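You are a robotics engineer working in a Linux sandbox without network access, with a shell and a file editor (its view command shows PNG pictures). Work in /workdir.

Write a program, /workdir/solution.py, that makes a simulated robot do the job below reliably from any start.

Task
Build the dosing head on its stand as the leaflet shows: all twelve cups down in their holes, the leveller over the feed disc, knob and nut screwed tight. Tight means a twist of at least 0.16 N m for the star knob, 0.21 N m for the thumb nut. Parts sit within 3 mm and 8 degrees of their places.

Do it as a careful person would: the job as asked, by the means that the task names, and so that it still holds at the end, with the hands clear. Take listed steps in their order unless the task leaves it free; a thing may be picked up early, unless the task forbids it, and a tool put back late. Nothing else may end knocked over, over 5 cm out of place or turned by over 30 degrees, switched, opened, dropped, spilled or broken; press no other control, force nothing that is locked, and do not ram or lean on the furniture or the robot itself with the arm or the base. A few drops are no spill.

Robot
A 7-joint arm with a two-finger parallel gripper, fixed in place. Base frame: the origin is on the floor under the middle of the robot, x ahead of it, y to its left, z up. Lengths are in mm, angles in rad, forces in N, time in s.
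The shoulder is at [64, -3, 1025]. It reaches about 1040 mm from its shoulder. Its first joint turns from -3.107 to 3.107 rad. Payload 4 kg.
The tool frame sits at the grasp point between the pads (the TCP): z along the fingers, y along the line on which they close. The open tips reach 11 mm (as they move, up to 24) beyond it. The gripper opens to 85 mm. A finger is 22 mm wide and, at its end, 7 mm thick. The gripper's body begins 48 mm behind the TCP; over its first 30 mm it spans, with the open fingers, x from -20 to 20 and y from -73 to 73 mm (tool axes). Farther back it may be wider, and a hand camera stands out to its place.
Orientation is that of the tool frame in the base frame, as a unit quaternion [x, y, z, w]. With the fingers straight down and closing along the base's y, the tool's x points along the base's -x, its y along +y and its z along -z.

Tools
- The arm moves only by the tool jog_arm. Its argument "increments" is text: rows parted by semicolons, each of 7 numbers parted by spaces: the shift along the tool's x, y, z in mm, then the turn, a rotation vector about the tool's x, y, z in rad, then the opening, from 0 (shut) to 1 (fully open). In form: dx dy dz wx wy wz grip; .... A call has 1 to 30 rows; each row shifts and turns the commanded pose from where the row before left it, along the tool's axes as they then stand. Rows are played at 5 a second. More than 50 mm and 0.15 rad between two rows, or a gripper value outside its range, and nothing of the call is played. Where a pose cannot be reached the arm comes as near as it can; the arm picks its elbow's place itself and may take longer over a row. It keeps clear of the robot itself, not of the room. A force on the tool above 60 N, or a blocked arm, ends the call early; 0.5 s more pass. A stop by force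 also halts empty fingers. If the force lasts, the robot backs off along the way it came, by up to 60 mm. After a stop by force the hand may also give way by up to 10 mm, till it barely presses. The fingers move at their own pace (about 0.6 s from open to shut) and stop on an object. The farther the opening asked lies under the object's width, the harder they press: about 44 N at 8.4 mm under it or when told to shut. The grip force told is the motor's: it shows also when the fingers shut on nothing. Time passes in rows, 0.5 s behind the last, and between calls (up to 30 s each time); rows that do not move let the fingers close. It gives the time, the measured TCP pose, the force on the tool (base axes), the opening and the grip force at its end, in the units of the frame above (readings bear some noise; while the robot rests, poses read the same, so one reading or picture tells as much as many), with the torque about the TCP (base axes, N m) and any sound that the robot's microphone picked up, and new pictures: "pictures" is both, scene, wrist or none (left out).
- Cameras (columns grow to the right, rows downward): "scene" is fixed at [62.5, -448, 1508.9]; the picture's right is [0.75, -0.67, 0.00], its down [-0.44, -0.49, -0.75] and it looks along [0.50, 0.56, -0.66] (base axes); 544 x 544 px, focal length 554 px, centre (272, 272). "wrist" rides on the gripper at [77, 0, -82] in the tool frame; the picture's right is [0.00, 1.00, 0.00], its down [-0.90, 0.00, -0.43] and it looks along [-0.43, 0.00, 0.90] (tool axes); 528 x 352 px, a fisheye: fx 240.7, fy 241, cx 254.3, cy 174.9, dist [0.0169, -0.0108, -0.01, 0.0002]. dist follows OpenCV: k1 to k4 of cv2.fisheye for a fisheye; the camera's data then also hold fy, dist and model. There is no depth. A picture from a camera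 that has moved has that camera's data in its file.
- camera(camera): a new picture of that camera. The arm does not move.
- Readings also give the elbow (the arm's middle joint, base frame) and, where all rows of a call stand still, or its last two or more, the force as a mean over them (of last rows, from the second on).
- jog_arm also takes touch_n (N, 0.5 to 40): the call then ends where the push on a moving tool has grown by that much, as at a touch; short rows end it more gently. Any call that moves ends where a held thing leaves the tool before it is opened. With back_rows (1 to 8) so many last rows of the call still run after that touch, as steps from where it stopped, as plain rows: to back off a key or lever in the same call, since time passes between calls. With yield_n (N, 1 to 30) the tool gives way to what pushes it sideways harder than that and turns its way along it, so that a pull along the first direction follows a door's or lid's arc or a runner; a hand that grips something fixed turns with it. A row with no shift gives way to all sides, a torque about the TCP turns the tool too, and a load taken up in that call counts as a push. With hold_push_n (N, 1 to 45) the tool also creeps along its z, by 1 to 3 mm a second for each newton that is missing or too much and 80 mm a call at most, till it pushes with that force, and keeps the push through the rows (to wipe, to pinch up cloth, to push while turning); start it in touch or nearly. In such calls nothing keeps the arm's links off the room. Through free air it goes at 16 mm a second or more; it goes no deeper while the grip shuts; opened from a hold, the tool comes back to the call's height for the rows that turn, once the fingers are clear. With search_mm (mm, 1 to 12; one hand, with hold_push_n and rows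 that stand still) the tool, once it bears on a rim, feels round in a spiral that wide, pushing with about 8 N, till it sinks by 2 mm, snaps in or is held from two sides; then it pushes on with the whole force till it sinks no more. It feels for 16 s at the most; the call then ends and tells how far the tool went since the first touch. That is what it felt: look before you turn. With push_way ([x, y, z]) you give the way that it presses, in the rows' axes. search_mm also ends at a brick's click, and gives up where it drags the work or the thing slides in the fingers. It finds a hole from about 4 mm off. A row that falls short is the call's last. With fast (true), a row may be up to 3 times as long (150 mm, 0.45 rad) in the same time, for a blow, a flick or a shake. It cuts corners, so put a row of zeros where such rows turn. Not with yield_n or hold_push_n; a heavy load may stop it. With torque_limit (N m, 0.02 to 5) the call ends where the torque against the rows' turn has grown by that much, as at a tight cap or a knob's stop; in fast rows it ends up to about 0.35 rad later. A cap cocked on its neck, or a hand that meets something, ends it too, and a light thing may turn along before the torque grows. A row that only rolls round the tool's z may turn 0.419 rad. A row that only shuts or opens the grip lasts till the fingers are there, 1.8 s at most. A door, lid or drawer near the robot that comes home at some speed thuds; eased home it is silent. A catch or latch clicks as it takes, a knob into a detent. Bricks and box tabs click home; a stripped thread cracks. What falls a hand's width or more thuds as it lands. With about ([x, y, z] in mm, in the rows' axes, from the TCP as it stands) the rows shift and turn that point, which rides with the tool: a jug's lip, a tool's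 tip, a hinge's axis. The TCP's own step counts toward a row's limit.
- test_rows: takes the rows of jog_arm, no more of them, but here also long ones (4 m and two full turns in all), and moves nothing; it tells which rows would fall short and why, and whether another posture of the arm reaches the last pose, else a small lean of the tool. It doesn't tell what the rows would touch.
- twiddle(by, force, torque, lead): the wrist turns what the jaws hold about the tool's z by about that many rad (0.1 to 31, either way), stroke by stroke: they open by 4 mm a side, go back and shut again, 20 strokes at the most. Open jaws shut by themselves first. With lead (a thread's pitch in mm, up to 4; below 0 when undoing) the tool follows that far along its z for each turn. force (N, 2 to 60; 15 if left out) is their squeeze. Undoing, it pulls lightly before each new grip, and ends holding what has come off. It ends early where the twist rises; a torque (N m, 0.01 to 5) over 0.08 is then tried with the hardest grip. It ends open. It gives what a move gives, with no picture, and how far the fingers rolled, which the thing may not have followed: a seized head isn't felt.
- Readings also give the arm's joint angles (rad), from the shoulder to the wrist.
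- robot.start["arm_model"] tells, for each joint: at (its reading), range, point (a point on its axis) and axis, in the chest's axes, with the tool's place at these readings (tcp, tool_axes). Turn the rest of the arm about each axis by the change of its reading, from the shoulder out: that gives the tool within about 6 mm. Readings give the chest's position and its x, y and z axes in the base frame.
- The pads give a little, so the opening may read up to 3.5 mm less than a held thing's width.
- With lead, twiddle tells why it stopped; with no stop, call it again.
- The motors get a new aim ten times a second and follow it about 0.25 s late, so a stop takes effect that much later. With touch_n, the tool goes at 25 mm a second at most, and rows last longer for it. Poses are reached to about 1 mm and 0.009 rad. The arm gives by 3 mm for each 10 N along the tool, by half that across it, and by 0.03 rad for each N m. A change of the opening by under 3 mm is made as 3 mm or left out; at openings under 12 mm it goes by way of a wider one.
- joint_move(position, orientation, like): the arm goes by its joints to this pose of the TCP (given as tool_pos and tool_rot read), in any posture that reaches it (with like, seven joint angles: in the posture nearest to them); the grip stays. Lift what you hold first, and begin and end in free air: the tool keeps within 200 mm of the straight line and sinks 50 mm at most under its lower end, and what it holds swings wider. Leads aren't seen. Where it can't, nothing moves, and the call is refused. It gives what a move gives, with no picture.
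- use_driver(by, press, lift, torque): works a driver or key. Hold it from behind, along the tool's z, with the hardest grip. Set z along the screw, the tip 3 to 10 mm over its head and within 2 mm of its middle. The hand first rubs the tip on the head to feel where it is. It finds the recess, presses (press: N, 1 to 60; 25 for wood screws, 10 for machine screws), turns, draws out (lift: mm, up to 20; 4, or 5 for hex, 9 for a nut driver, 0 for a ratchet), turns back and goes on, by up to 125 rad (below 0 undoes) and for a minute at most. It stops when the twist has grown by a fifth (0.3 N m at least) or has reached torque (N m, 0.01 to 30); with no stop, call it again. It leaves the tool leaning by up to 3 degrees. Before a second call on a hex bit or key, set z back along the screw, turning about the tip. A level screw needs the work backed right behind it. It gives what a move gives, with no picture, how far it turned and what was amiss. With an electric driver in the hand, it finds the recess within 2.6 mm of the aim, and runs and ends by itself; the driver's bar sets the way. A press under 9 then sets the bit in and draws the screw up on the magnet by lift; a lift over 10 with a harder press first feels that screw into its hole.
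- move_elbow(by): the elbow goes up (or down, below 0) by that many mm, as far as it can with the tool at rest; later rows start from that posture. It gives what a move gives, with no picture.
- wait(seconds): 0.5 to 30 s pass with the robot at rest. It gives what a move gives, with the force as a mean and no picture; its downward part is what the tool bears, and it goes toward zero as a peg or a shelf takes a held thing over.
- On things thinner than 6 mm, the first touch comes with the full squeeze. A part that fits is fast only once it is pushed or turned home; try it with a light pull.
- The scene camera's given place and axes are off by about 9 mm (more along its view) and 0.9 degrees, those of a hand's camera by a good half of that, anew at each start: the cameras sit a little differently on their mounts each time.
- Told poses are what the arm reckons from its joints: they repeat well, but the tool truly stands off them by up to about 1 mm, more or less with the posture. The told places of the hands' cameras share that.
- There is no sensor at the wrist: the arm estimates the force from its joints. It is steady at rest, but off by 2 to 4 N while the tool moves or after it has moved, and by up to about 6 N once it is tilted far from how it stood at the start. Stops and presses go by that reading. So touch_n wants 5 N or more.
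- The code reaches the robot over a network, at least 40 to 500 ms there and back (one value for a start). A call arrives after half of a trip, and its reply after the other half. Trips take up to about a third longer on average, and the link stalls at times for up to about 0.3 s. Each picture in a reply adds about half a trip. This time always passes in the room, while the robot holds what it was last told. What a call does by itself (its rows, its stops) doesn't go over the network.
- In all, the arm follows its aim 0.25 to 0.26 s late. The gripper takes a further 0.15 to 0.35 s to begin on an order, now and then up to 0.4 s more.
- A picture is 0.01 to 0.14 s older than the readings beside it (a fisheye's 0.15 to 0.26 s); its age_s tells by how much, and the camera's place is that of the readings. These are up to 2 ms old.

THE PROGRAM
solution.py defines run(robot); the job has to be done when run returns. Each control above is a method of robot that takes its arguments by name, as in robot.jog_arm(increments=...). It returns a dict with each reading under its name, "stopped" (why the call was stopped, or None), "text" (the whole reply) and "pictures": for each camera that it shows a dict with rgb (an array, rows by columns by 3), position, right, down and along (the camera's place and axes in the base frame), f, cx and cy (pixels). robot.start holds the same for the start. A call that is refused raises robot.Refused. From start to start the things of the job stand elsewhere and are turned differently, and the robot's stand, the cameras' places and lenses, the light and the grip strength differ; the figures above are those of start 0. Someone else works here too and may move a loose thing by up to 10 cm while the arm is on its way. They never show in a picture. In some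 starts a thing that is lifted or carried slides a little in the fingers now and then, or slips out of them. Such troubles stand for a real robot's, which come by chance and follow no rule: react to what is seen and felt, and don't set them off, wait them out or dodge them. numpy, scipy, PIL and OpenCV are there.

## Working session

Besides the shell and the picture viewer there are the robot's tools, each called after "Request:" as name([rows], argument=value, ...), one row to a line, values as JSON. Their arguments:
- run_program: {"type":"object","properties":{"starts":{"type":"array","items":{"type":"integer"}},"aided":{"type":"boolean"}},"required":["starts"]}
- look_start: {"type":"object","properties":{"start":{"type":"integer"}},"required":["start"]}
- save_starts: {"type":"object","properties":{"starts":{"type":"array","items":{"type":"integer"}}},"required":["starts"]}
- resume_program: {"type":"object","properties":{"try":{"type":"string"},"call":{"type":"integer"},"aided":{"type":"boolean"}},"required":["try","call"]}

Start 0 reads:
clock: 0.0
tool_pos: [322.3, 327.4, 1059.4]
tool_rot: [0.0, 1.0, 0.0, 0.0]
ft_force: [0.0, 0.0, 0.0]
torque: [0.0, 0.0, 0.0]
grip_width: 85.1
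grasp_force: 0.2
joint angles: [0.895, 0.267, 0.003, 1.501, -0.002, 1.374, 2.251]
elbow: [134.1, 83.0, 1430.9]
chest position: [-0.1, -0.0, 1024.8]
chest axes: [[1.0, 0.0, 0.0], [0.0, 1.0, 0.0], [0.0, 0.0, 1.0]]
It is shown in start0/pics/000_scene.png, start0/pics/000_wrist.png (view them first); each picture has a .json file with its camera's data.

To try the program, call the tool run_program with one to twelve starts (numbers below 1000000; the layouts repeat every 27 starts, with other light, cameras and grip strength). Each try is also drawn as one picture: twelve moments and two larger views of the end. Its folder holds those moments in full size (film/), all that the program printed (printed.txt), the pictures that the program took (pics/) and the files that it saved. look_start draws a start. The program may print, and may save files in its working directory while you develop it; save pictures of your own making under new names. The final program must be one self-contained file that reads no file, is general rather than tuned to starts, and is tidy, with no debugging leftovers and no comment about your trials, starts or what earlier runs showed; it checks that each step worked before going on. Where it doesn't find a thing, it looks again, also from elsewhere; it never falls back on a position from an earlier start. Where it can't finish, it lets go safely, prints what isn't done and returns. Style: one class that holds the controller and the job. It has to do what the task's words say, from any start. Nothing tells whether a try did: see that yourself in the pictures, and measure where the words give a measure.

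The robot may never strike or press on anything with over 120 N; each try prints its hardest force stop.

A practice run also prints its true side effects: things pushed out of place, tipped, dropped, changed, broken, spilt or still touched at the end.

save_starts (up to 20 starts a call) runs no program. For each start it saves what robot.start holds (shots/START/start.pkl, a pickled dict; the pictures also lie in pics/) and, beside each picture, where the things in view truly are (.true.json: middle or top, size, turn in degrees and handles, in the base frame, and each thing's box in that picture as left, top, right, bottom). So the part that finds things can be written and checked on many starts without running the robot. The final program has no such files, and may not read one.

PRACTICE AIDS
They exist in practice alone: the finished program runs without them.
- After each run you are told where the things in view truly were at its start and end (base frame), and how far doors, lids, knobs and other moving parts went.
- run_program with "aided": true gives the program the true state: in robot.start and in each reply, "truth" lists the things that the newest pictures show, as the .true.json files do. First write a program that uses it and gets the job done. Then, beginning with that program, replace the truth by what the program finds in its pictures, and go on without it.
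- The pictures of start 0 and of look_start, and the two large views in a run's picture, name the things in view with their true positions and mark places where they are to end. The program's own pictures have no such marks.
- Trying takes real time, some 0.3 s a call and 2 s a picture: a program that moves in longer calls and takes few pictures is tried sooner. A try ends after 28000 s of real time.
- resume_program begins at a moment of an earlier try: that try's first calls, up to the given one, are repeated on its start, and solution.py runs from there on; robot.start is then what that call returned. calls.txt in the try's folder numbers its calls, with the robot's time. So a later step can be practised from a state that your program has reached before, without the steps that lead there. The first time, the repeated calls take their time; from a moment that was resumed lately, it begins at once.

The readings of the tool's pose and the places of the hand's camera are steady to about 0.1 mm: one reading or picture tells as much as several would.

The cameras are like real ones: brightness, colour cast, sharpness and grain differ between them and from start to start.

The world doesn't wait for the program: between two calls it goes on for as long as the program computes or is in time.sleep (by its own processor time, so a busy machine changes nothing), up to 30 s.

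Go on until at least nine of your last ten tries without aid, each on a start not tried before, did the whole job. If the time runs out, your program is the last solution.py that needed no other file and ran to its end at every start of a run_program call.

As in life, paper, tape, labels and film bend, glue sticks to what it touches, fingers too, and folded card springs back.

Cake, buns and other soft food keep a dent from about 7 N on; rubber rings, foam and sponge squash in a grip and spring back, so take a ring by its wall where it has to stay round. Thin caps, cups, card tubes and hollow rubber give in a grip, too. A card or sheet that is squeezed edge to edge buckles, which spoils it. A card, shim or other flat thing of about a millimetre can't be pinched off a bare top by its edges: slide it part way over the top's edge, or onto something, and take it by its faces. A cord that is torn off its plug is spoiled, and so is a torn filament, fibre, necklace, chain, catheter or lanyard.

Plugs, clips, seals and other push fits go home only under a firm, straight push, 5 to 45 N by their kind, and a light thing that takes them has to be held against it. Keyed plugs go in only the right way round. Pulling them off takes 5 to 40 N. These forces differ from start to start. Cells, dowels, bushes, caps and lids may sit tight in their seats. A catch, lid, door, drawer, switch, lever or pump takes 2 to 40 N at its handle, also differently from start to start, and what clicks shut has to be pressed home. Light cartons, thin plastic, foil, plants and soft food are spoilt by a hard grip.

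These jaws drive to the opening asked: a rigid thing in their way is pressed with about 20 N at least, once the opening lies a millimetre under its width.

```bash
cd /workdir; ls -laR . | head -50; cat start0/pics/*.json; nproc; python3 -V
```

```text
.:
total 16
drwxr-xr-x  4 agent agent 4096 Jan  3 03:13 .
drwxr-xr-x 22 root  root  4096 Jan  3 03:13 ..
drwxr-xr-x  2 agent agent 4096 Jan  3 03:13 pics
drwxr-xr-x  3 agent agent 4096 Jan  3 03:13 start0

./pics:
total 8
drwxr-xr-x 2 agent agent 4096 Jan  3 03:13 .
drwxr-xr-x 4 agent agent 4096 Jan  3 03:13 ..

./start0:
total 12
drwxr-xr-x 3 agent agent 4096 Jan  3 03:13 .
drwxr-xr-x 4 agent agent 4096 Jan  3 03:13 ..
drwxr-xr-x 2 agent agent 4096 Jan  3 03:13 pics

./start0/pics:
total 800
drwxr-xr-x 2 agent agent   4096 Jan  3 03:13 .
drwxr-xr-x 3 agent agent   4096 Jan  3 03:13 ..
-rw-r--r-- 1 agent agent    195 Jan  1  1970 000_scene.json
-rw-r--r-- 1 agent agent 491400 Jan  1  1970 000_scene.png
-rw-r--r-- 1 agent agent    265 Jan  1  1970 000_wrist.json
-rw-r--r-- 1 agent agent 308332 Jan  1  1970 000_wrist.png
{"position": [62.5, -448.0, 1508.9], "right": [0.7468, -0.6651, 0.0], "down": [-0.4397, -0.4937, -0.7503], "along": [0.499, 0.5603, -0.6611], "f": 553.9, "cx": 272.0, "cy": 272.0, "age_s": 0.031}{"position": [246.2, 328.0, 1139.1], "right": [-0.0008, 1.0, -0.0008], "down": [0.9028, 0.001, 0.43], "along": [0.43, -0.0003, -0.9028], "f": 240.7, "cx": 254.3, "cy": 174.9, "fy": 241.0, "dist": [0.0169, -0.0108, -0.01, 0.0002], "model": "fisheye", "age_s": 0.186}2
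Python 3.13.15
```

View /workdir/start0/pics/000_scene.png

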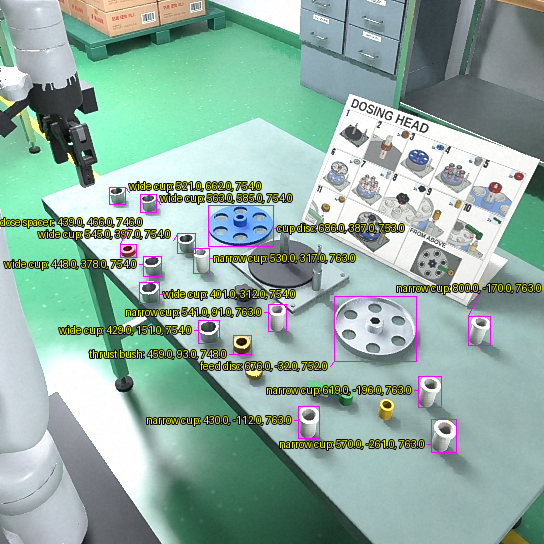

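View /workdir/start0/pics/000_wrist.png

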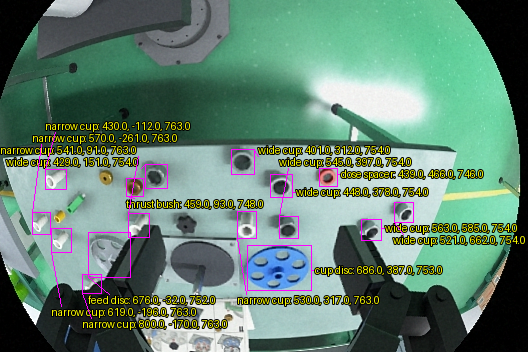

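Request:
save_starts(starts=[0,1,2,3,4,5,6,7,8,9,10,11,12,13,14,15,16,17,18,19])

```text
shots/0: start.pkl, pics/000_scene.true.json, pics/000_wrist.true.json
shots/1: start.pkl, pics/000_scene.true.json, pics/000_wrist.true.json
shots/2: start.pkl, pics/000_scene.true.json, pics/000_wrist.true.json
shots/3: start.pkl, pics/000_scene.true.json, pics/000_wrist.true.json
shots/4: start.pkl, pics/000_scene.true.json, pics/000_wrist.true.json
shots/5: start.pkl, pics/000_scene.true.json, pics/000_wrist.true.json
shots/6: start.pkl, pics/000_scene.true.json, pics/000_wrist.true.json
shots/7: start.pkl, pics/000_scene.true.json, pics/000_wrist.true.json
shots/8: start.pkl, pics/000_scene.true.json, pics/000_wrist.true.json
shots/9: start.pkl, pics/000_scene.true.json, pics/000_wrist.true.json
shots/10: start.pkl, pics/000_scene.true.json, pics/000_wrist.true.json
shots/11: start.pkl, pics/000_scene.true.json, pics/000_wrist.true.json
shots/12: start.pkl, pics/000_scene.true.json, pics/000_wrist.true.json
shots/13: start.pkl, pics/000_scene.true.json, pics/000_wrist.true.json
shots/14: start.pkl, pics/000_scene.true.json, pics/000_wrist.true.json
shots/15: start.pkl, pics/000_scene.true.json, pics/000_wrist.true.json
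shots/16: start.pkl, pics/000_scene.true.json, pics/000_wrist.true.json
shots/17: start.pkl, pics/000_scene.true.json, pics/000_wrist.true.json
shots/18: start.pkl, pics/000_scene.true.json, pics/000_wrist.true.json
shots/19: start.pkl, pics/000_scene.true.json, pics/000_wrist.true.json
```

Request:
look_start(start=1)

```text
clock: 0.0
tool_pos: [250.6, 280.7, 1110.9]
tool_rot: [0.0, 1.0, 0.0, 0.0]
ft_force: [0.0, 0.0, 0.0]
torque: [0.0, 0.0, 0.0]
grip_width: 85.1
grasp_force: 0.1
joint angles: [0.969, 0.061, -0.002, 1.587, 0.0, 1.494, 2.171]
elbow: [79.0, 18.0, 1445.0]
chest position: [0.0, 0.4, 1024.8]
chest axes: [[1.0, -0.0002, 0.0], [0.0002, 1.0, 0.0], [0.0, 0.0, 1.0]]
pictures: runs/002_start1/pics/000_scene.png, runs/002_start1/pics/000_wrist.png
```

```bash
cd /workdir; ls shots/0 shots/0/pics; cat shots/0/pics/000_scene.true.json; echo; cat shots/0/pics/000_wrist.true.json; python3 -c "
import pickle
d=pickle.load(open('shots/0/start.pkl','rb'))
for k,v in d.items():
    if k!='pictures': print(k,v)
for k,v in d['pictures'].items(): print(k,{a:b for a,b in v.items() if a!='rgb'})
"; pip list 2>/dev/null
```

```text
shots/0:
pics
start.pkl

shots/0/pics:
000_scene.json
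000_scene.png
000_scene.true.json
000_wrist.json
000_wrist.png
000_wrist.true.json
{"time_s": 0.0, "things": [{"name": "thrust bush", "centre": [459.0, 93.0, 748.0], "size": [32.0, 30.0, 16.0], "yaw": 13.0, "tilt": 0, "foot_top_z": [740.0, 756.0], "box": [233, 335, 251, 354]}, {"name": "cup disc", "centre": [686.0, 387.0, 753.0], "size": [150.0, 148.0, 26.0], "yaw": 22.0, "tilt": 0, "foot_top_z": [740.0, 766.0], "box": [208, 205, 273, 246]}, {"name": "wide cup", "centre": [429.0, 151.0, 754.0], "size": [38.0, 38.0, 28.0], "yaw": 83.0, "tilt": 0, "foot_top_z": [740.0, 768.0], "box": [198, 320, 219, 343]}, {"name": "wide cup", "centre": [448.0, 378.0, 754.0], "size": [38.0, 38.0, 28.0], "yaw": -81.0, "tilt": 0, "foot_top_z": [740.0, 768.0], "box": [143, 256, 161, 276]}, {"name": "wide cup", "centre": [545.0, 397.0, 754.0], "size": [38.0, 38.0, 28.0], "yaw": -6.0, "tilt": 0, "foot_top_z": [740.0, 768.0], "box": [177, 233, 195, 253]}, {"name": "wide cup", "centre": [401.0, 312.0, 754.0], "size": [38.0, 38.0, 28.0], "yaw": 8.0, "tilt": 0, "foot_top_z": [740.0, 768.0], "box": [139, 282, 159, 303]}, {"name": "wide cup", "centre": [563.0, 585.0, 754.0], "size": [38.0, 38.0, 28.0], "yaw": 171.0, "tilt": 0, "foot_top_z": [740.0, 768.0], "box": [140, 194, 156, 212]}, {"name": "wide cup", "centre": [521.0, 662.0, 754.0], "size": [38.0, 38.0, 28.0], "yaw": 146.0, "tilt": 0, "foot_top_z": [740.0, 768.0], "box": [109, 187, 125, 204]}, {"name": "dose spacer", "centre": [439.0, 466.0, 746.0], "size": [32.0, 30.0, 12.0], "yaw": -22.0, "tilt": 0, "foot_top_z": [740.0, 752.0], "box": [120, 244, 136, 257]}, {"name": "feed disc", "centre": [676.0, -32.0, 752.0], "size": [150.0, 148.0, 24.0], "yaw": -110.0, "tilt": 0, "foot_top_z": [740.0, 764.0], "box": [334, 296, 416, 361]}, {"name": "narrow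 cup", "centre": [530.0, 317.0, 763.0], "size": [32.0, 32.0, 47.0], "yaw": -65.0, "tilt": 0, "foot_top_z": [740.0, 787.0], "box": [193, 248, 209, 273]}, {"name": "narrow cup", "centre": [541.0, 91.0, 763.0], "size": [32.0, 32.0, 47.0], "yaw": -105.0, "tilt": 0, "foot_top_z": [740.0, 787.0], "box": [268, 304, 286, 331]}, {"name": "narrow cup", "centre": [570.0, -261.0, 763.0], "size": [32.0, 32.0, 47.0], "yaw": -167.0, "tilt": 0, "foot_top_z": [740.0, 787.0], "box": [431, 419, 456, 452]}, {"name": "narrow cup", "centre": [619.0, -196.0, 763.0], "size": [32.0, 32.0, 47.0], "yaw": -84.0, "tilt": 0, "foot_top_z": [740.0, 787.0], "box": [418, 376, 441, 407]}, {"name": "narrow cup", "centre": [800.0, -170.0, 763.0], "size": [32.0, 32.0, 47.0], "yaw": 66.0, "tilt": 0, "foot_top_z": [740.0, 787.0], "box": [468, 316, 490, 345]}, {"name": "narrow cup", "centre": [430.0, -112.0, 763.0], "size": [32.0, 32.0, 47.0], "yaw": 152.0, "tilt": 0, "foot_top_z": [740.0, 787.0], "box": [298, 406, 319, 438]}]}
{"time_s": 0.0, "things": [{"name": "thrust bush", "centre": [459.0, 93.0, 748.0], "size": [32.0, 30.0, 16.0], "yaw": 13.0, "tilt": 0, "foot_top_z": [740.0, 756.0], "box": [126, 178, 143, 196]}, {"name": "cup disc", "centre": [686.0, 387.0, 753.0], "size": [150.0, 148.0, 26.0], "yaw": 22.0, "tilt": 0, "foot_top_z": [740.0, 766.0], "box": [247, 245, 311, 290]}, {"name": "wide cup", "centre": [429.0, 151.0, 754.0], "size": [38.0, 38.0, 28.0], "yaw": 83.0, "tilt": 0, "foot_top_z": [740.0, 768.0], "box": [145, 164, 167, 188]}, {"name": "wide cup", "centre": [448.0, 378.0, 754.0], "size": [38.0, 38.0, 28.0], "yaw": -81.0, "tilt": 0, "foot_top_z": [740.0, 768.0], "box": [270, 174, 292, 197]}, {"name": "wide cup", "centre": [545.0, 397.0, 754.0], "size": [38.0, 38.0, 28.0], "yaw": -6.0, "tilt":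 0, "foot_top_z": [740.0, 768.0], "box": [279, 216, 298, 238]}, {"name": "wide cup", "centre": [401.0, 312.0, 754.0], "size": [38.0, 38.0, 28.0], "yaw": 8.0, "tilt": 0, "foot_top_z": [740.0, 768.0], "box": [231, 149, 254, 174]}, {"name": "wide cup", "centre": [563.0, 585.0, 754.0], "size": [38.0, 38.0, 28.0], "yaw": 171.0, "tilt": 0, "foot_top_z": [740.0, 768.0], "box": [361, 219, 381, 240]}, {"name": "wide cup", "centre": [521.0, 662.0, 754.0], "size": [38.0, 38.0, 28.0], "yaw": 146.0, "tilt": 0, "foot_top_z": [740.0, 768.0], "box": [394, 202, 413, 222]}, {"name": "dose spacer", "centre": [439.0, 466.0, 746.0], "size": [32.0, 30.0, 12.0], "yaw": -22.0, "tilt": 0, "foot_top_z": [740.0, 752.0], "box": [319, 168, 337, 186]}, {"name": "feed disc", "centre": [676.0, -32.0, 752.0], "size": [150.0, 148.0, 24.0], "yaw": -110.0, "tilt": 0, "foot_top_z": [740.0, 764.0], "box": [88, 232, 130, 277]}, {"name": "narrow cup", "centre": [530.0, 317.0, 763.0], "size": [32.0, 32.0, 47.0], "yaw": -65.0, "tilt": 0, "foot_top_z": [740.0, 787.0], "box": [237, 211, 256, 238]}, {"name": "narrow cup", "centre": [541.0, 91.0, 763.0], "size": [32.0, 32.0, 47.0], "yaw": -105.0, "tilt": 0, "foot_top_z": [740.0, 787.0], "box": [128, 213, 149, 237]}, {"name": "narrow cup", "centre": [570.0, -261.0, 763.0], "size": [32.0, 32.0, 47.0], "yaw": -167.0, "tilt": 0, "foot_top_z": [740.0, 787.0], "box": [32, 212, 50, 234]}, {"name": "narrow cup", "centre": [619.0, -196.0, 763.0], "size": [32.0, 32.0, 47.0], "yaw": -84.0, "tilt": 0, "foot_top_z": [740.0, 787.0], "box": [51, 228, 71, 252]}, {"name": "narrow cup", "centre": [800.0, -170.0, 763.0], "size": [32.0, 32.0, 47.0], "yaw": 66.0, "tilt": 0, "foot_top_z": [740.0, 787.0], "box": [82, 274, 101, 293]}, {"name": "narrow cup", "centre": [430.0, -112.0, 763.0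], "size": [32.0, 32.0, 47.0], "yaw": 152.0, "tilt": 0, "foot_top_z": [740.0, 787.0], "box": [45, 169, 66, 189]}]}stopped None
text clock: 0.0
tool_pos: [322.3, 327.4, 1059.4]
tool_rot: [0.0, 1.0, 0.0, 0.0]
ft_force: [0.0, 0.0, 0.0]
torque: [0.0, 0.0, 0.0]
grip_width: 85.1
grasp_force: 0.2
joint angles: [0.895, 0.267, 0.003, 1.501, -0.002, 1.374, 2.251]
elbow: [134.1, 83.0, 1430.9]
chest position: [-0.1, -0.0, 1024.8]
chest axes: [[1.0, 0.0, 0.0], [0.0, 1.0, 0.0], [0.0, 0.0, 1.0]]
clock 0.0
tool_pos [322.3, 327.4, 1059.4]
tool_rot [0.0, 1.0, 0.0, 0.0]
ft_force [0.0, 0.0, 0.0]
torque [0.0, 0.0, 0.0]
grip_width 85.1
grasp_force 0.2
joint angles [0.895, 0.267, 0.003, 1.501, -0.002, 1.374, 2.251]
elbow [134.1, 83.0, 1430.9]
chest position [-0.1, -0.0, 1024.8]
chest axes [[1.0, 0.0, 0.0], [0.0, 1.0, 0.0], [0.0, 0.0, 1.0]]
arm_model {'at': [0.89448, 0.26738, 0.00367, 1.50098, -0.00157, 1.37323, 2.25095], 'range': [[-3.05433, 3.05433], [-2.19911, 2.19911], [-3.05433, 3.05433], [0.03491, 2.53073], [-3.05433, 3.05433], [-2.04204, 2.04204], [-3.05433, 3.05433]], 'point': [[60.0, 0.0, -128.4], [64.2, -3.4, 0.0], [104.0, 36.0, 202.9], [133.8, 83.4, 405.8], [257.3, 246.3, 364.9], [322.5, 327.2, 344.1], [322.3, 327.4, 176.6]], 'axis': [[0.0, 0.0, 1.0], [-0.7799, 0.6259, 0.0], [-0.1654, -0.2061, -0.9645], [-0.7777, 0.6286, -0.001], [-0.6165, -0.7625, 0.1963], [-0.7776, 0.6288, 0.0005], [0.0004, -0.0003, 1.0]], 'slides': [False, False, False, False, False, False, False], 'tcp': [322.2, 327.4, 34.6], 'tool_axes': [[-1.0, -0.0001, 0.0004], [-0.0001, 1.0, 0.0003], [-0.0004, 0.0003, -1.0]]}
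scene {'position': array([  62.5, -448. , 1508.9]), 'right': array([ 0.7468, -0.6651,  0.    ]), 'down': array([-0.4397, -0.4937, -0.7503]), 'along': array([ 0.499 ,  0.5603, -0.6611]), 'f': 553.9, 'cx': 272.0, 'cy': 272.0, 'age_s': 0.031}
wrist {'position': array([ 246.2,  328. , 1139.1]), 'right': array([-8.e-04,  1.e+00, -8.e-04]), 'down': array([0.9028, 0.001 , 0.43  ]), 'along': array([ 4.300e-01, -3.000e-04, -9.028e-01]), 'f': 240.7, 'cx': 254.3, 'cy': 174.9, 'fy': 241.0, 'dist': array([ 0.0169, -0.0108, -0.01  ,  0.0002]), 'model': 'fisheye', 'age_s': 0.186}
```

View /workdir/runs/002_start1/pics/000_scene.png

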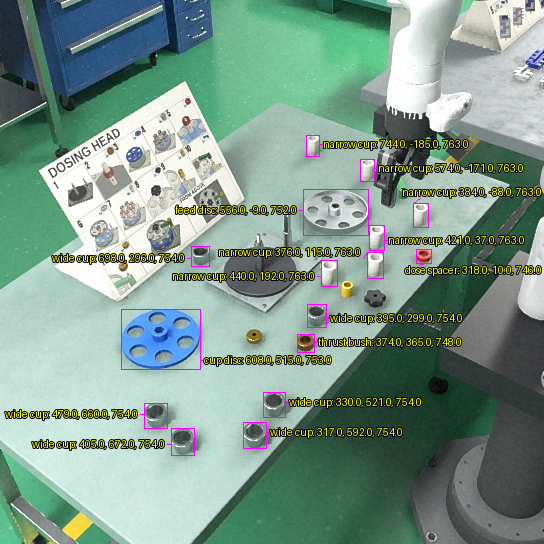

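```bash
cd /workdir; mkdir -p v; python3 -c "
import pickle,cv2,numpy as np
ims=[]
for s in range(20):
    d=pickle.load(open(f'shots/{s}/start.pkl','rb'))
    p=d['pictures']['scene']
    print(s,d['tool_pos'],p['position'],p['along'],p['f'],p['rgb'].shape,d['pictures']['wrist']['rgb'].shape,d['pictures']['wrist']['f'],d['pictures']['wrist']['cx'],d['pictures']['wrist']['cy'],d['chest position'], np.round(d['pictures']['wrist']['position']-d['tool_pos'],1))
    ims.append(p['rgb'][:,:,::-1])
d=pickle.load(open('shots/0/start.pkl','rb'))
im=d['pictures']['scene']['rgb'][:,:,::-1]
cv2.imwrite('v/a.png',cv2.resize(im[80:320,290:544],None,fx=4,fy=4,interpolation=cv2.INTER_CUBIC))
cv2.imwrite('v/b.png',cv2.resize(im[170:470,90:510],None,fx=3,fy=3,interpolation=cv2.INTER_CUBIC))
cv2.imwrite('v/c.png',np.vstack([np.hstack([cv2.resize(i,(500,500)) for i in ims[2+r*3:2+r*3+3]]) for r in range(2)]))
"
```

```text
0 [322.3, 327.4, 1059.4] [  62.5 -448.  1508.9] [ 0.499   0.5603 -0.6611] 553.9 (544, 544, 3) (352, 528, 3) 240.7 254.3 174.9 [-0.1, -0.0, 1024.8] [-76.1   0.6  79.7]
1 [250.6, 280.7, 1110.9] [-188.4 1154.3 1788.1] [ 0.4554 -0.59   -0.6667] 747.3 (544, 544, 3) (352, 528, 3) 240.7 254.3 174.9 [0.0, 0.4, 1024.8] [-76.2   0.3  79.4]
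2 [447.6, 97.5, 1074.1] [ 196.6 -850.6 1666. ] [ 0.2681  0.7308 -0.6277] 747.3 (544, 544, 3) (352, 528, 3) 240.7 254.3 174.9 [0.0, 0.0, 1024.8] [-76.    0.8  79.3]
3 [336.7, 266.4, 1047.1] [ 561.2 -459.6 1684.3] [ 0.0117  0.6144 -0.7889] 556.3 (544, 544, 3) (352, 528, 3) 240.7 254.3 174.9 [-0.1, 0.0, 1024.7] [-78.8   0.6  78.6]
4 [454.4, 20.7, 1093.3] [ 131.  -693.  1432.8] [ 0.4447  0.6754 -0.5883] 549.5 (544, 544, 3) (352, 528, 3) 240.7 254.3 174.9 [-0.0, -0.1, 1024.9] [-76.2   0.7  79.4]
5 [234.2, 294.4, 1133.6] [  59.5  951.8 1495. ] [ 0.3482 -0.6689 -0.6567] 585.3 (544, 544, 3) (352, 528, 3) 240.7 254.3 174.9 [-0.2, -0.0, 1024.8] [-76.2   0.8  79.3]
6 [290.8, 239.0, 1131.6] [   9.7 -739.6 1773.6] [ 0.3904  0.6178 -0.6826] 698.9 (544, 544, 3) (352, 528, 3) 240.7 254.3 174.9 [0.1, -0.1, 1024.7] [-76.3   0.5  79.6]
7 [366.2, 276.1, 1140.3] [ 259.9 -419.9 1729.2] [ 0.2296  0.4546 -0.8606] 495.1 (544, 544, 3) (352, 528, 3) 240.7 254.3 174.9 [0.1, 0.0, 1024.9] [-76.2   0.5  79.5]
8 [181.9, 422.1, 1067.7] [  70.7 -431.5 1539.2] [ 0.4136  0.5802 -0.7016] 618.9 (544, 544, 3) (352, 528, 3) 240.7 254.3 174.9 [-0.1, 0.1, 1024.9] [-76.4   0.6  79.8]
9 [369.6, 273.9, 1038.2] [ 191.6 -766.7 1825.6] [ 0.2781  0.6449 -0.7119] 658.8 (544, 544, 3) (352, 528, 3) 240.7 254.3 174.9 [0.1, 0.1, 1024.7] [-76.5   0.5  79.2]
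10 [430.2, -17.5, 1073.5] [  96.2 1210.6 2282.5] [ 0.2568 -0.5243 -0.8119] 747.3 (544, 544, 3) (352, 528, 3) 240.7 254.3 174.9 [0.1, 0.1, 1024.8] [-76.6   0.8  79.5]
11 [345.5, 149.2, 1131.0] [ 178.4 -797.  1862. ] [ 0.2609  0.6198 -0.7401] 741.3 (544, 544, 3) (352, 528, 3) 240.7 254.3 174.9 [-0.1, 0.0, 1024.9] [-76.2   0.6  79.5]
12 [204.0, 398.8, 1055.5] [ -11.7 -430.1 1532.5] [ 0.5812  0.5263 -0.6206] 535.4 (544, 544, 3) (352, 528, 3) 240.7 254.3 174.9 [0.1, 0.0, 1024.7] [-76.4   0.6  79.6]
13 [427.5, -62.7, 1068.7] [ 316.8  935.4 1465.1] [ 0.224  -0.7282 -0.6477] 556.1 (544, 544, 3) (352, 528, 3) 240.7 254.3 174.9 [0.0, -0.1, 1024.9] [-76.6   0.7  79.4]
14 [367.8, 276.4, 1113.5] [  -54.8 -1156.1  2039.1] [ 0.363   0.6396 -0.6776] 747.3 (544, 544, 3) (352, 528, 3) 240.7 254.3 174.9 [0.0, -0.1, 1024.8] [-76.2   0.7  79.4]
15 [397.0, 233.0, 1101.6] [ 771.8 -489.8 1523.4] [-0.1861  0.6902 -0.6993] 511.8 (544, 544, 3) (352, 528, 3) 240.7 254.3 174.9 [0.1, -0.0, 1024.8] [-76.1   0.3  79.6]
16 [371.8, 270.0, 1088.2] [   4.6 -618.6 1977.6] [ 0.3795  0.4222 -0.8232] 747.3 (544, 544, 3) (352, 528, 3) 240.7 254.3 174.9 [-0.0, 0.1, 1024.8] [-76.1   0.5  79.5]
17 [425.8, -175.8, 1092.4] [  94.   493.8 1721.4] [ 0.4153 -0.3175 -0.8525] 531.6 (544, 544, 3) (352, 528, 3) 240.7 254.3 174.9 [-0.1, 0.1, 1024.9] [-76.3   0.6  79.4]
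18 [453.2, -77.2, 1053.6] [ 127.7  658.7 1767.4] [ 0.2366 -0.3542 -0.9047] 504.7 (544, 544, 3) (352, 528, 3) 240.7 254.3 174.9 [-0.1, 0.0, 1024.8] [-76.1   0.4  79.5]
19 [482.4, 15.4, 1073.6] [  28.9  787.7 1659.3] [ 0.4437 -0.5038 -0.7412] 586.5 (544, 544, 3) (352, 528, 3) 240.7 254.3 174.9 [-0.2, -0.0, 1024.9] [-76.2   0.8  79.7]
```

View /workdir/v/a.png

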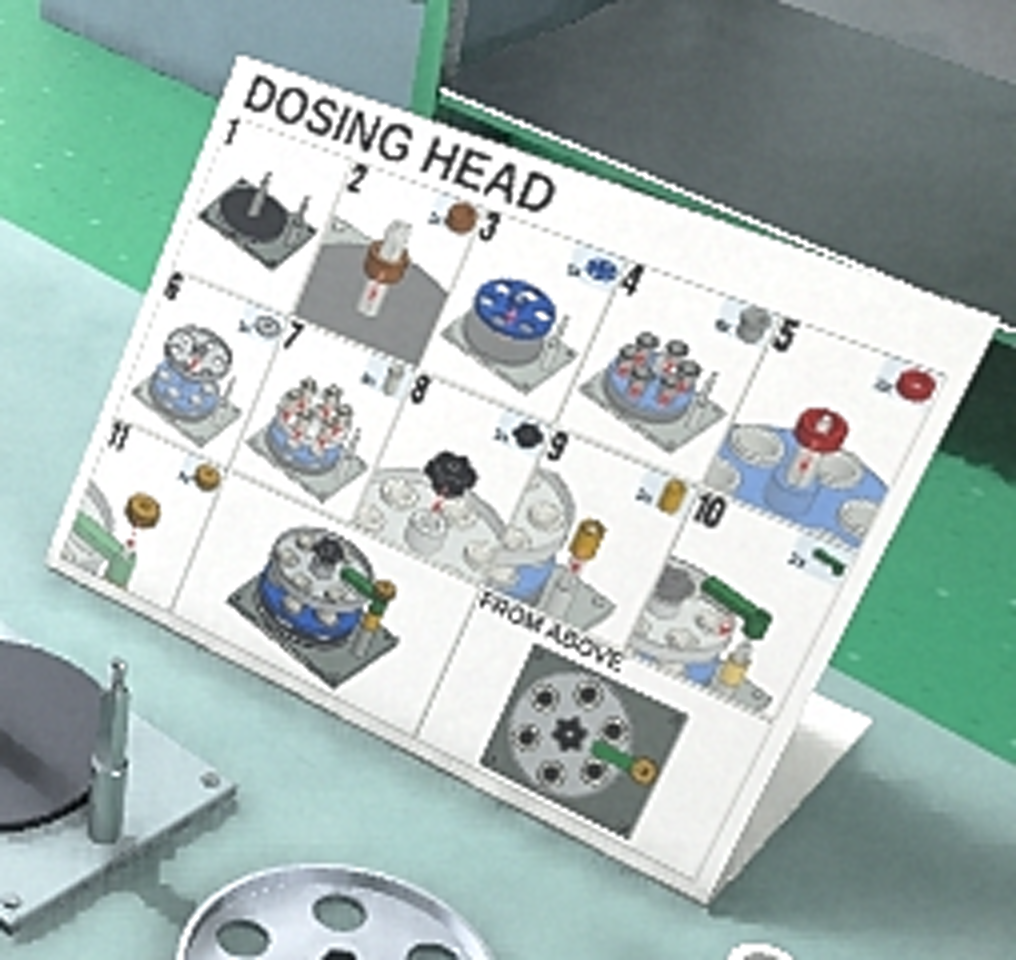

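View /workdir/v/b.png

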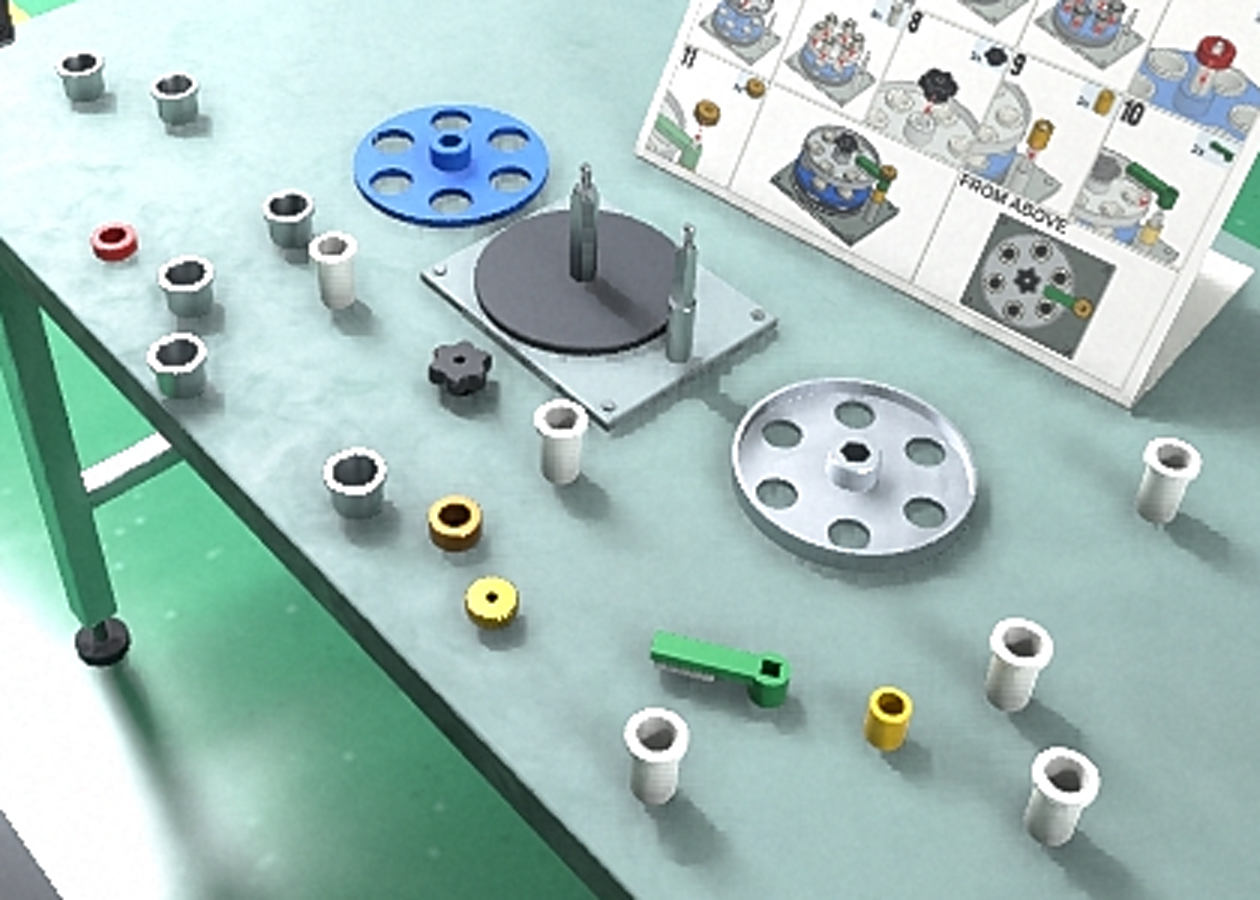

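View /workdir/v/c.png

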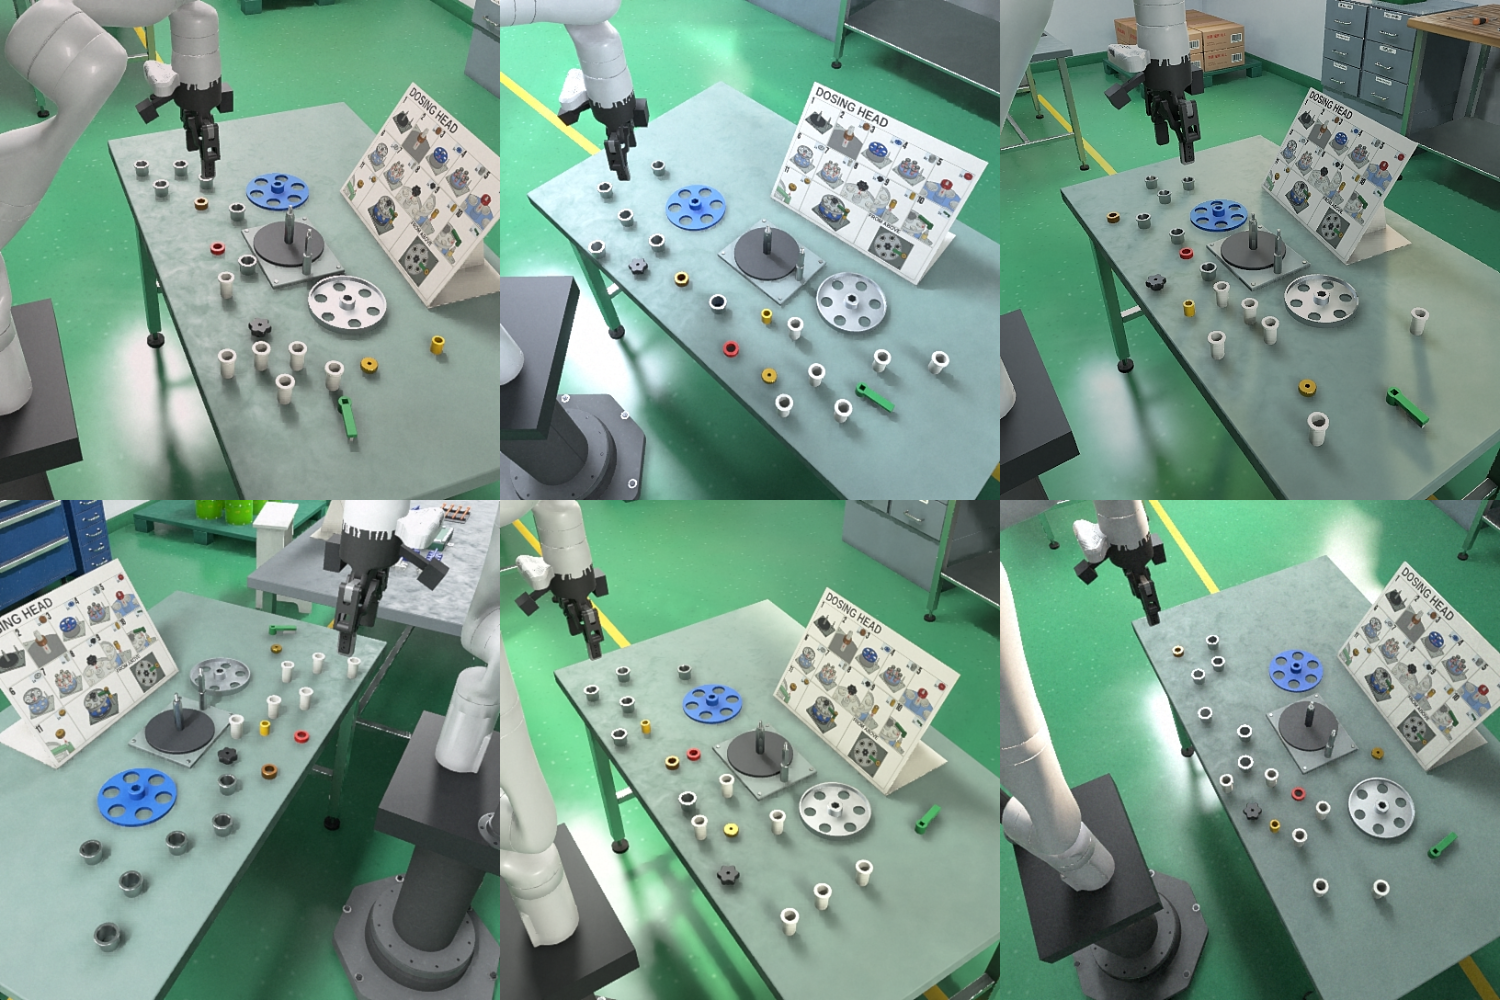

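Request:
save_starts(starts=[20,21,22,23,24,25,26,27,28,54])

```text
shots/20: start.pkl, pics/000_scene.true.json, pics/000_wrist.true.json
shots/21: start.pkl, pics/000_scene.true.json, pics/000_wrist.true.json
shots/22: start.pkl, pics/000_scene.true.json, pics/000_wrist.true.json
shots/23: start.pkl, pics/000_scene.true.json, pics/000_wrist.true.json
shots/24: start.pkl, pics/000_scene.true.json, pics/000_wrist.true.json
shots/25: start.pkl, pics/000_scene.true.json, pics/000_wrist.true.json
shots/26: start.pkl, pics/000_scene.true.json, pics/000_wrist.true.json
shots/27: start.pkl, pics/000_scene.true.json, pics/000_wrist.true.json
shots/28: start.pkl, pics/000_scene.true.json, pics/000_wrist.true.json
shots/54: start.pkl, pics/000_scene.true.json, pics/000_wrist.true.json
```

```bash
cd /workdir; python3 -c "
import json,collections,numpy as np
for s in list(range(29))+[54]:
    T={}
    for c in ['scene','wrist']:
        for t in json.load(open(f'shots/{s}/pics/000_{c}.true.json'))['things']:
            T[(t['name'],tuple(t.get('centre',t.get('top',[0]))))]=t
    P=np.array([k[1] for k in T])
    D=np.linalg.norm(P[:,None,:2]-P[None,:,:2],axis=2)+np.eye(len(P))*1e4
    cnt=collections.Counter(k[0] for k in T)
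    g=lambda n:[(k[1],T[k]['size']) for k in T if k[0]==n]
    print(s,len(T),P.min(0),P.max(0),round(D.min()),'rmax',round(np.hypot(P[:,0]-60,P[:,1]).max()),round(np.hypot(P[:,0]-60,P[:,1]).min()),g('cup disc'),g('feed disc'), set((k[0][:3],tuple(T[k]['size'])) for k in T if 'disc' not in k[0]).__len__(), g('dose spacer')[0][1] if g('dose spacer') else None)
"
```

```text
0 16 [ 401. -261.  746.] [800. 662. 763.] 65 rmax 807 387 [((686.0, 387.0, 753.0), [150.0, 148.0, 26.0])] [((676.0, -32.0, 752.0), [150.0, 148.0, 24.0])] 4 [32.0, 30.0, 12.0]
1 16 [ 317. -185.  746.] [744. 672. 763.] 69 rmax 782 258 [((608.0, 515.0, 753.0), [150.0, 148.0, 26.0])] [((556.0, -9.0, 752.0), [150.0, 148.0, 24.0])] 4 [32.0, 30.0, 12.0]
2 16 [ 432. -167.  746.] [720. 604. 763.] 61 rmax 780 381 [((720.0, 415.0, 753.0), [150.0, 148.0, 26.0])] [((704.0, 3.0, 752.0), [150.0, 148.0, 24.0])] 4 [32.0, 30.0, 12.0]
3 16 [ 199. -115.  746.] [928. 552. 763.] 82 rmax 868 319 [((431.0, 421.0, 753.0), [150.0, 148.0, 26.0])] [((782.0, 131.0, 752.0), [150.0, 148.0, 24.0])] 4 [32.0, 30.0, 12.0]
4 16 [ 436. -354.  746.] [783. 552. 763.] 65 rmax 796 394 [((684.0, 302.0, 753.0), [150.0, 148.0, 26.0])] [((686.0, -111.0, 752.0), [150.0, 148.0, 24.0])] 4 [32.0, 30.0, 12.0]
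5 16 [ 360. -189.  746.] [649. 675. 763.] 81 rmax 774 330 [((584.0, 408.0, 753.0), [150.0, 148.0, 26.0])] [((649.0, -23.0, 752.0), [150.0, 148.0, 24.0])] 4 [32.0, 30.0, 12.0]
6 16 [ 366. -244.  746.] [654. 607. 763.] 56 rmax 768 327 [((620.0, 387.0, 753.0), [150.0, 148.0, 26.0])] [((654.0, -68.0, 752.0), [150.0, 148.0, 24.0])] 4 [32.0, 30.0, 12.0]
7 16 [ 405. -319.  746.] [732. 506. 763.] 70 rmax 733 348 [((732.0, 292.0, 753.0), [150.0, 148.0, 26.0])] [((701.0, -163.0, 752.0), [150.0, 148.0, 24.0])] 4 [32.0, 30.0, 12.0]
8 16 [ 318. -189.  746.] [637. 705. 763.] 62 rmax 840 272 [((447.0, 434.0, 753.0), [150.0, 148.0, 26.0])] [((598.0, 6.0, 752.0), [150.0, 148.0, 24.0])] 4 [32.0, 30.0, 12.0]
9 16 [ 398. -275.  746.] [895. 530. 763.] 60 rmax 851 379 [((693.0, 353.0, 753.0), [150.0, 148.0, 26.0])] [((669.0, -78.0, 752.0), [150.0, 148.0, 24.0])] 4 [32.0, 30.0, 12.0]
10 16 [ 433. -217.  746.] [700. 660. 763.] 62 rmax 842 469 [((684.0, 565.0, 753.0), [150.0, 148.0, 26.0])] [((683.0, 12.0, 752.0), [150.0, 148.0, 24.0])] 4 [32.0, 30.0, 12.0]
11 16 [ 436. -363.  746.] [714. 634. 763.] 59 rmax 828 376 [((700.0, 482.0, 753.0), [150.0, 148.0, 26.0])] [((635.0, -70.0, 752.0), [150.0, 148.0, 24.0])] 4 [32.0, 30.0, 12.0]
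12 16 [ 432. -156.  746.] [803. 686. 763.] 79 rmax 875 400 [((691.0, 502.0, 753.0), [150.0, 148.0, 26.0])] [((803.0, -122.0, 752.0), [150.0, 148.0, 24.0])] 4 [32.0, 30.0, 12.0]
13 16 [ 440. -306.  746.] [782. 588. 763.] 79 rmax 834 406 [((673.0, 354.0, 753.0), [150.0, 148.0, 26.0])] [((652.0, -78.0, 752.0), [150.0, 148.0, 24.0])] 4 [32.0, 30.0, 12.0]
14 16 [ 430. -384.  746.] [707. 561. 763.] 70 rmax 792 399 [((694.0, 475.0, 753.0), [150.0, 148.0, 26.0])] [((707.0, -155.0, 752.0), [150.0, 148.0, 24.0])] 4 [32.0, 30.0, 12.0]
15 16 [272. -91. 746.] [821. 671. 763.] 62 rmax 777 399 [((471.0, 508.0, 753.0), [150.0, 148.0, 26.0])] [((821.0, 157.0, 752.0), [150.0, 148.0, 24.0])] 4 [32.0, 30.0, 12.0]
16 16 [ 385. -314.  746.] [752. 405. 763.] 59 rmax 802 376 [((752.0, 405.0, 753.0), [150.0, 148.0, 26.0])] [((698.0, -273.0, 752.0), [150.0, 148.0, 24.0])] 4 [32.0, 30.0, 12.0]
17 16 [ 439. -272.  746.] [766. 571. 763.] 73 rmax 849 386 [((667.0, 342.0, 753.0), [150.0, 148.0, 26.0])] [((684.0, -53.0, 752.0), [150.0, 148.0, 24.0])] 4 [32.0, 30.0, 12.0]
18 16 [ 368. -302.  746.] [766. 679. 763.] 63 rmax 846 327 [((718.0, 531.0, 753.0), [150.0, 148.0, 26.0])] [((651.0, -22.0, 752.0), [150.0, 148.0, 24.0])] 4 [32.0, 30.0, 12.0]
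19 16 [ 386. -194.  746.] [775. 698. 763.] 65 rmax 835 346 [((617.0, 371.0, 753.0), [150.0, 148.0, 26.0])] [((621.0, -13.0, 752.0), [150.0, 148.0, 24.0])] 4 [32.0, 30.0, 12.0]
20 16 [ 419. -372.  746.] [791. 565. 763.] 69 rmax 814 403 [((791.0, 358.0, 753.0), [150.0, 148.0, 26.0])] [((620.0, -122.0, 752.0), [150.0, 148.0, 24.0])] 4 [32.0, 30.0, 12.0]
21 16 [ 312. -337.  746.] [692. 657. 763.] 58 rmax 736 321 [((579.0, 384.0, 753.0), [150.0, 148.0, 26.0])] [((600.0, -110.0, 752.0), [150.0, 148.0, 24.0])] 4 [32.0, 30.0, 12.0]
22 16 [ 346. -298.  746.] [742. 544. 763.] 72 rmax 772 345 [((599.0, 542.0, 753.0), [150.0, 148.0, 26.0])] [((639.0, -64.0, 752.0), [150.0, 148.0, 24.0])] 4 [32.0, 30.0, 12.0]
23 16 [ 379. -247.  746.] [839. 746. 763.] 55 rmax 856 408 [((625.0, 529.0, 753.0), [150.0, 148.0, 26.0])] [((644.0, 28.0, 752.0), [150.0, 148.0, 24.0])] 4 [32.0, 30.0, 12.0]
24 16 [166. -46. 746.] [862. 664. 763.] 71 rmax 802 413 [((496.0, 459.0, 753.0), [150.0, 148.0, 26.0])] [((761.0, 178.0, 752.0), [150.0, 148.0, 24.0])] 4 [32.0, 30.0, 12.0]
25 16 [ 388. -113.  746.] [676. 676. 763.] 64 rmax 868 369 [((635.0, 492.0, 753.0), [150.0, 148.0, 26.0])] [((649.0, 30.0, 752.0), [150.0, 148.0, 24.0])] 4 [32.0, 30.0, 12.0]
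26 16 [ 382. -212.  746.] [666. 653. 763.] 56 rmax 873 336 [((571.0, 505.0, 753.0), [150.0, 148.0, 26.0])] [((666.0, -9.0, 752.0), [150.0, 148.0, 24.0])] 4 [32.0, 30.0, 12.0]
27 16 [ 401. -261.  746.] [800. 662. 763.] 66 rmax 807 387 [((686.0, 387.0, 753.0), [150.0, 148.0, 26.0])] [((676.0, -32.0, 752.0), [150.0, 148.0, 24.0])] 4 [32.0, 30.0, 12.0]
28 16 [ 317. -185.  746.] [744. 672. 763.] 68 rmax 782 258 [((608.0, 515.0, 753.0), [150.0, 148.0, 26.0])] [((556.0, -8.0, 752.0), [150.0, 148.0, 24.0])] 4 [32.0, 30.0, 12.0]
54 16 [ 401. -261.  746.] [800. 662. 763.] 65 rmax 807 387 [((686.0, 387.0, 753.0), [150.0, 148.0, 26.0])] [((676.0, -32.0, 752.0), [150.0, 148.0, 24.0])] 4 [32.0, 30.0, 12.0]
```

```bash
cd /workdir; python3 -c "
import pickle,cv2,numpy as np
ims=[]
for s in range(27):
    d=pickle.load(open(f'shots/{s}/start.pkl','rb'))
    im=cv2.resize(d['pictures']['scene']['rgb'][:,:,::-1],(480,480),interpolation=cv2.INTER_AREA); cv2.putText(im,str(s),(5,25),0,0.8,(0,0,255),2)
    ims.append(im)
cv2.imwrite('v/c.png',np.vstack([np.hstack(ims[8+r*4:8+r*4+4]) for r in range(2)]))
ims.append(ims[0])
cv2.imwrite('v/d.png',np.vstack([np.hstack(ims[16+r*4:16+r*4+4]) for r in range(3)]))
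"
```

```text
(no output)
```

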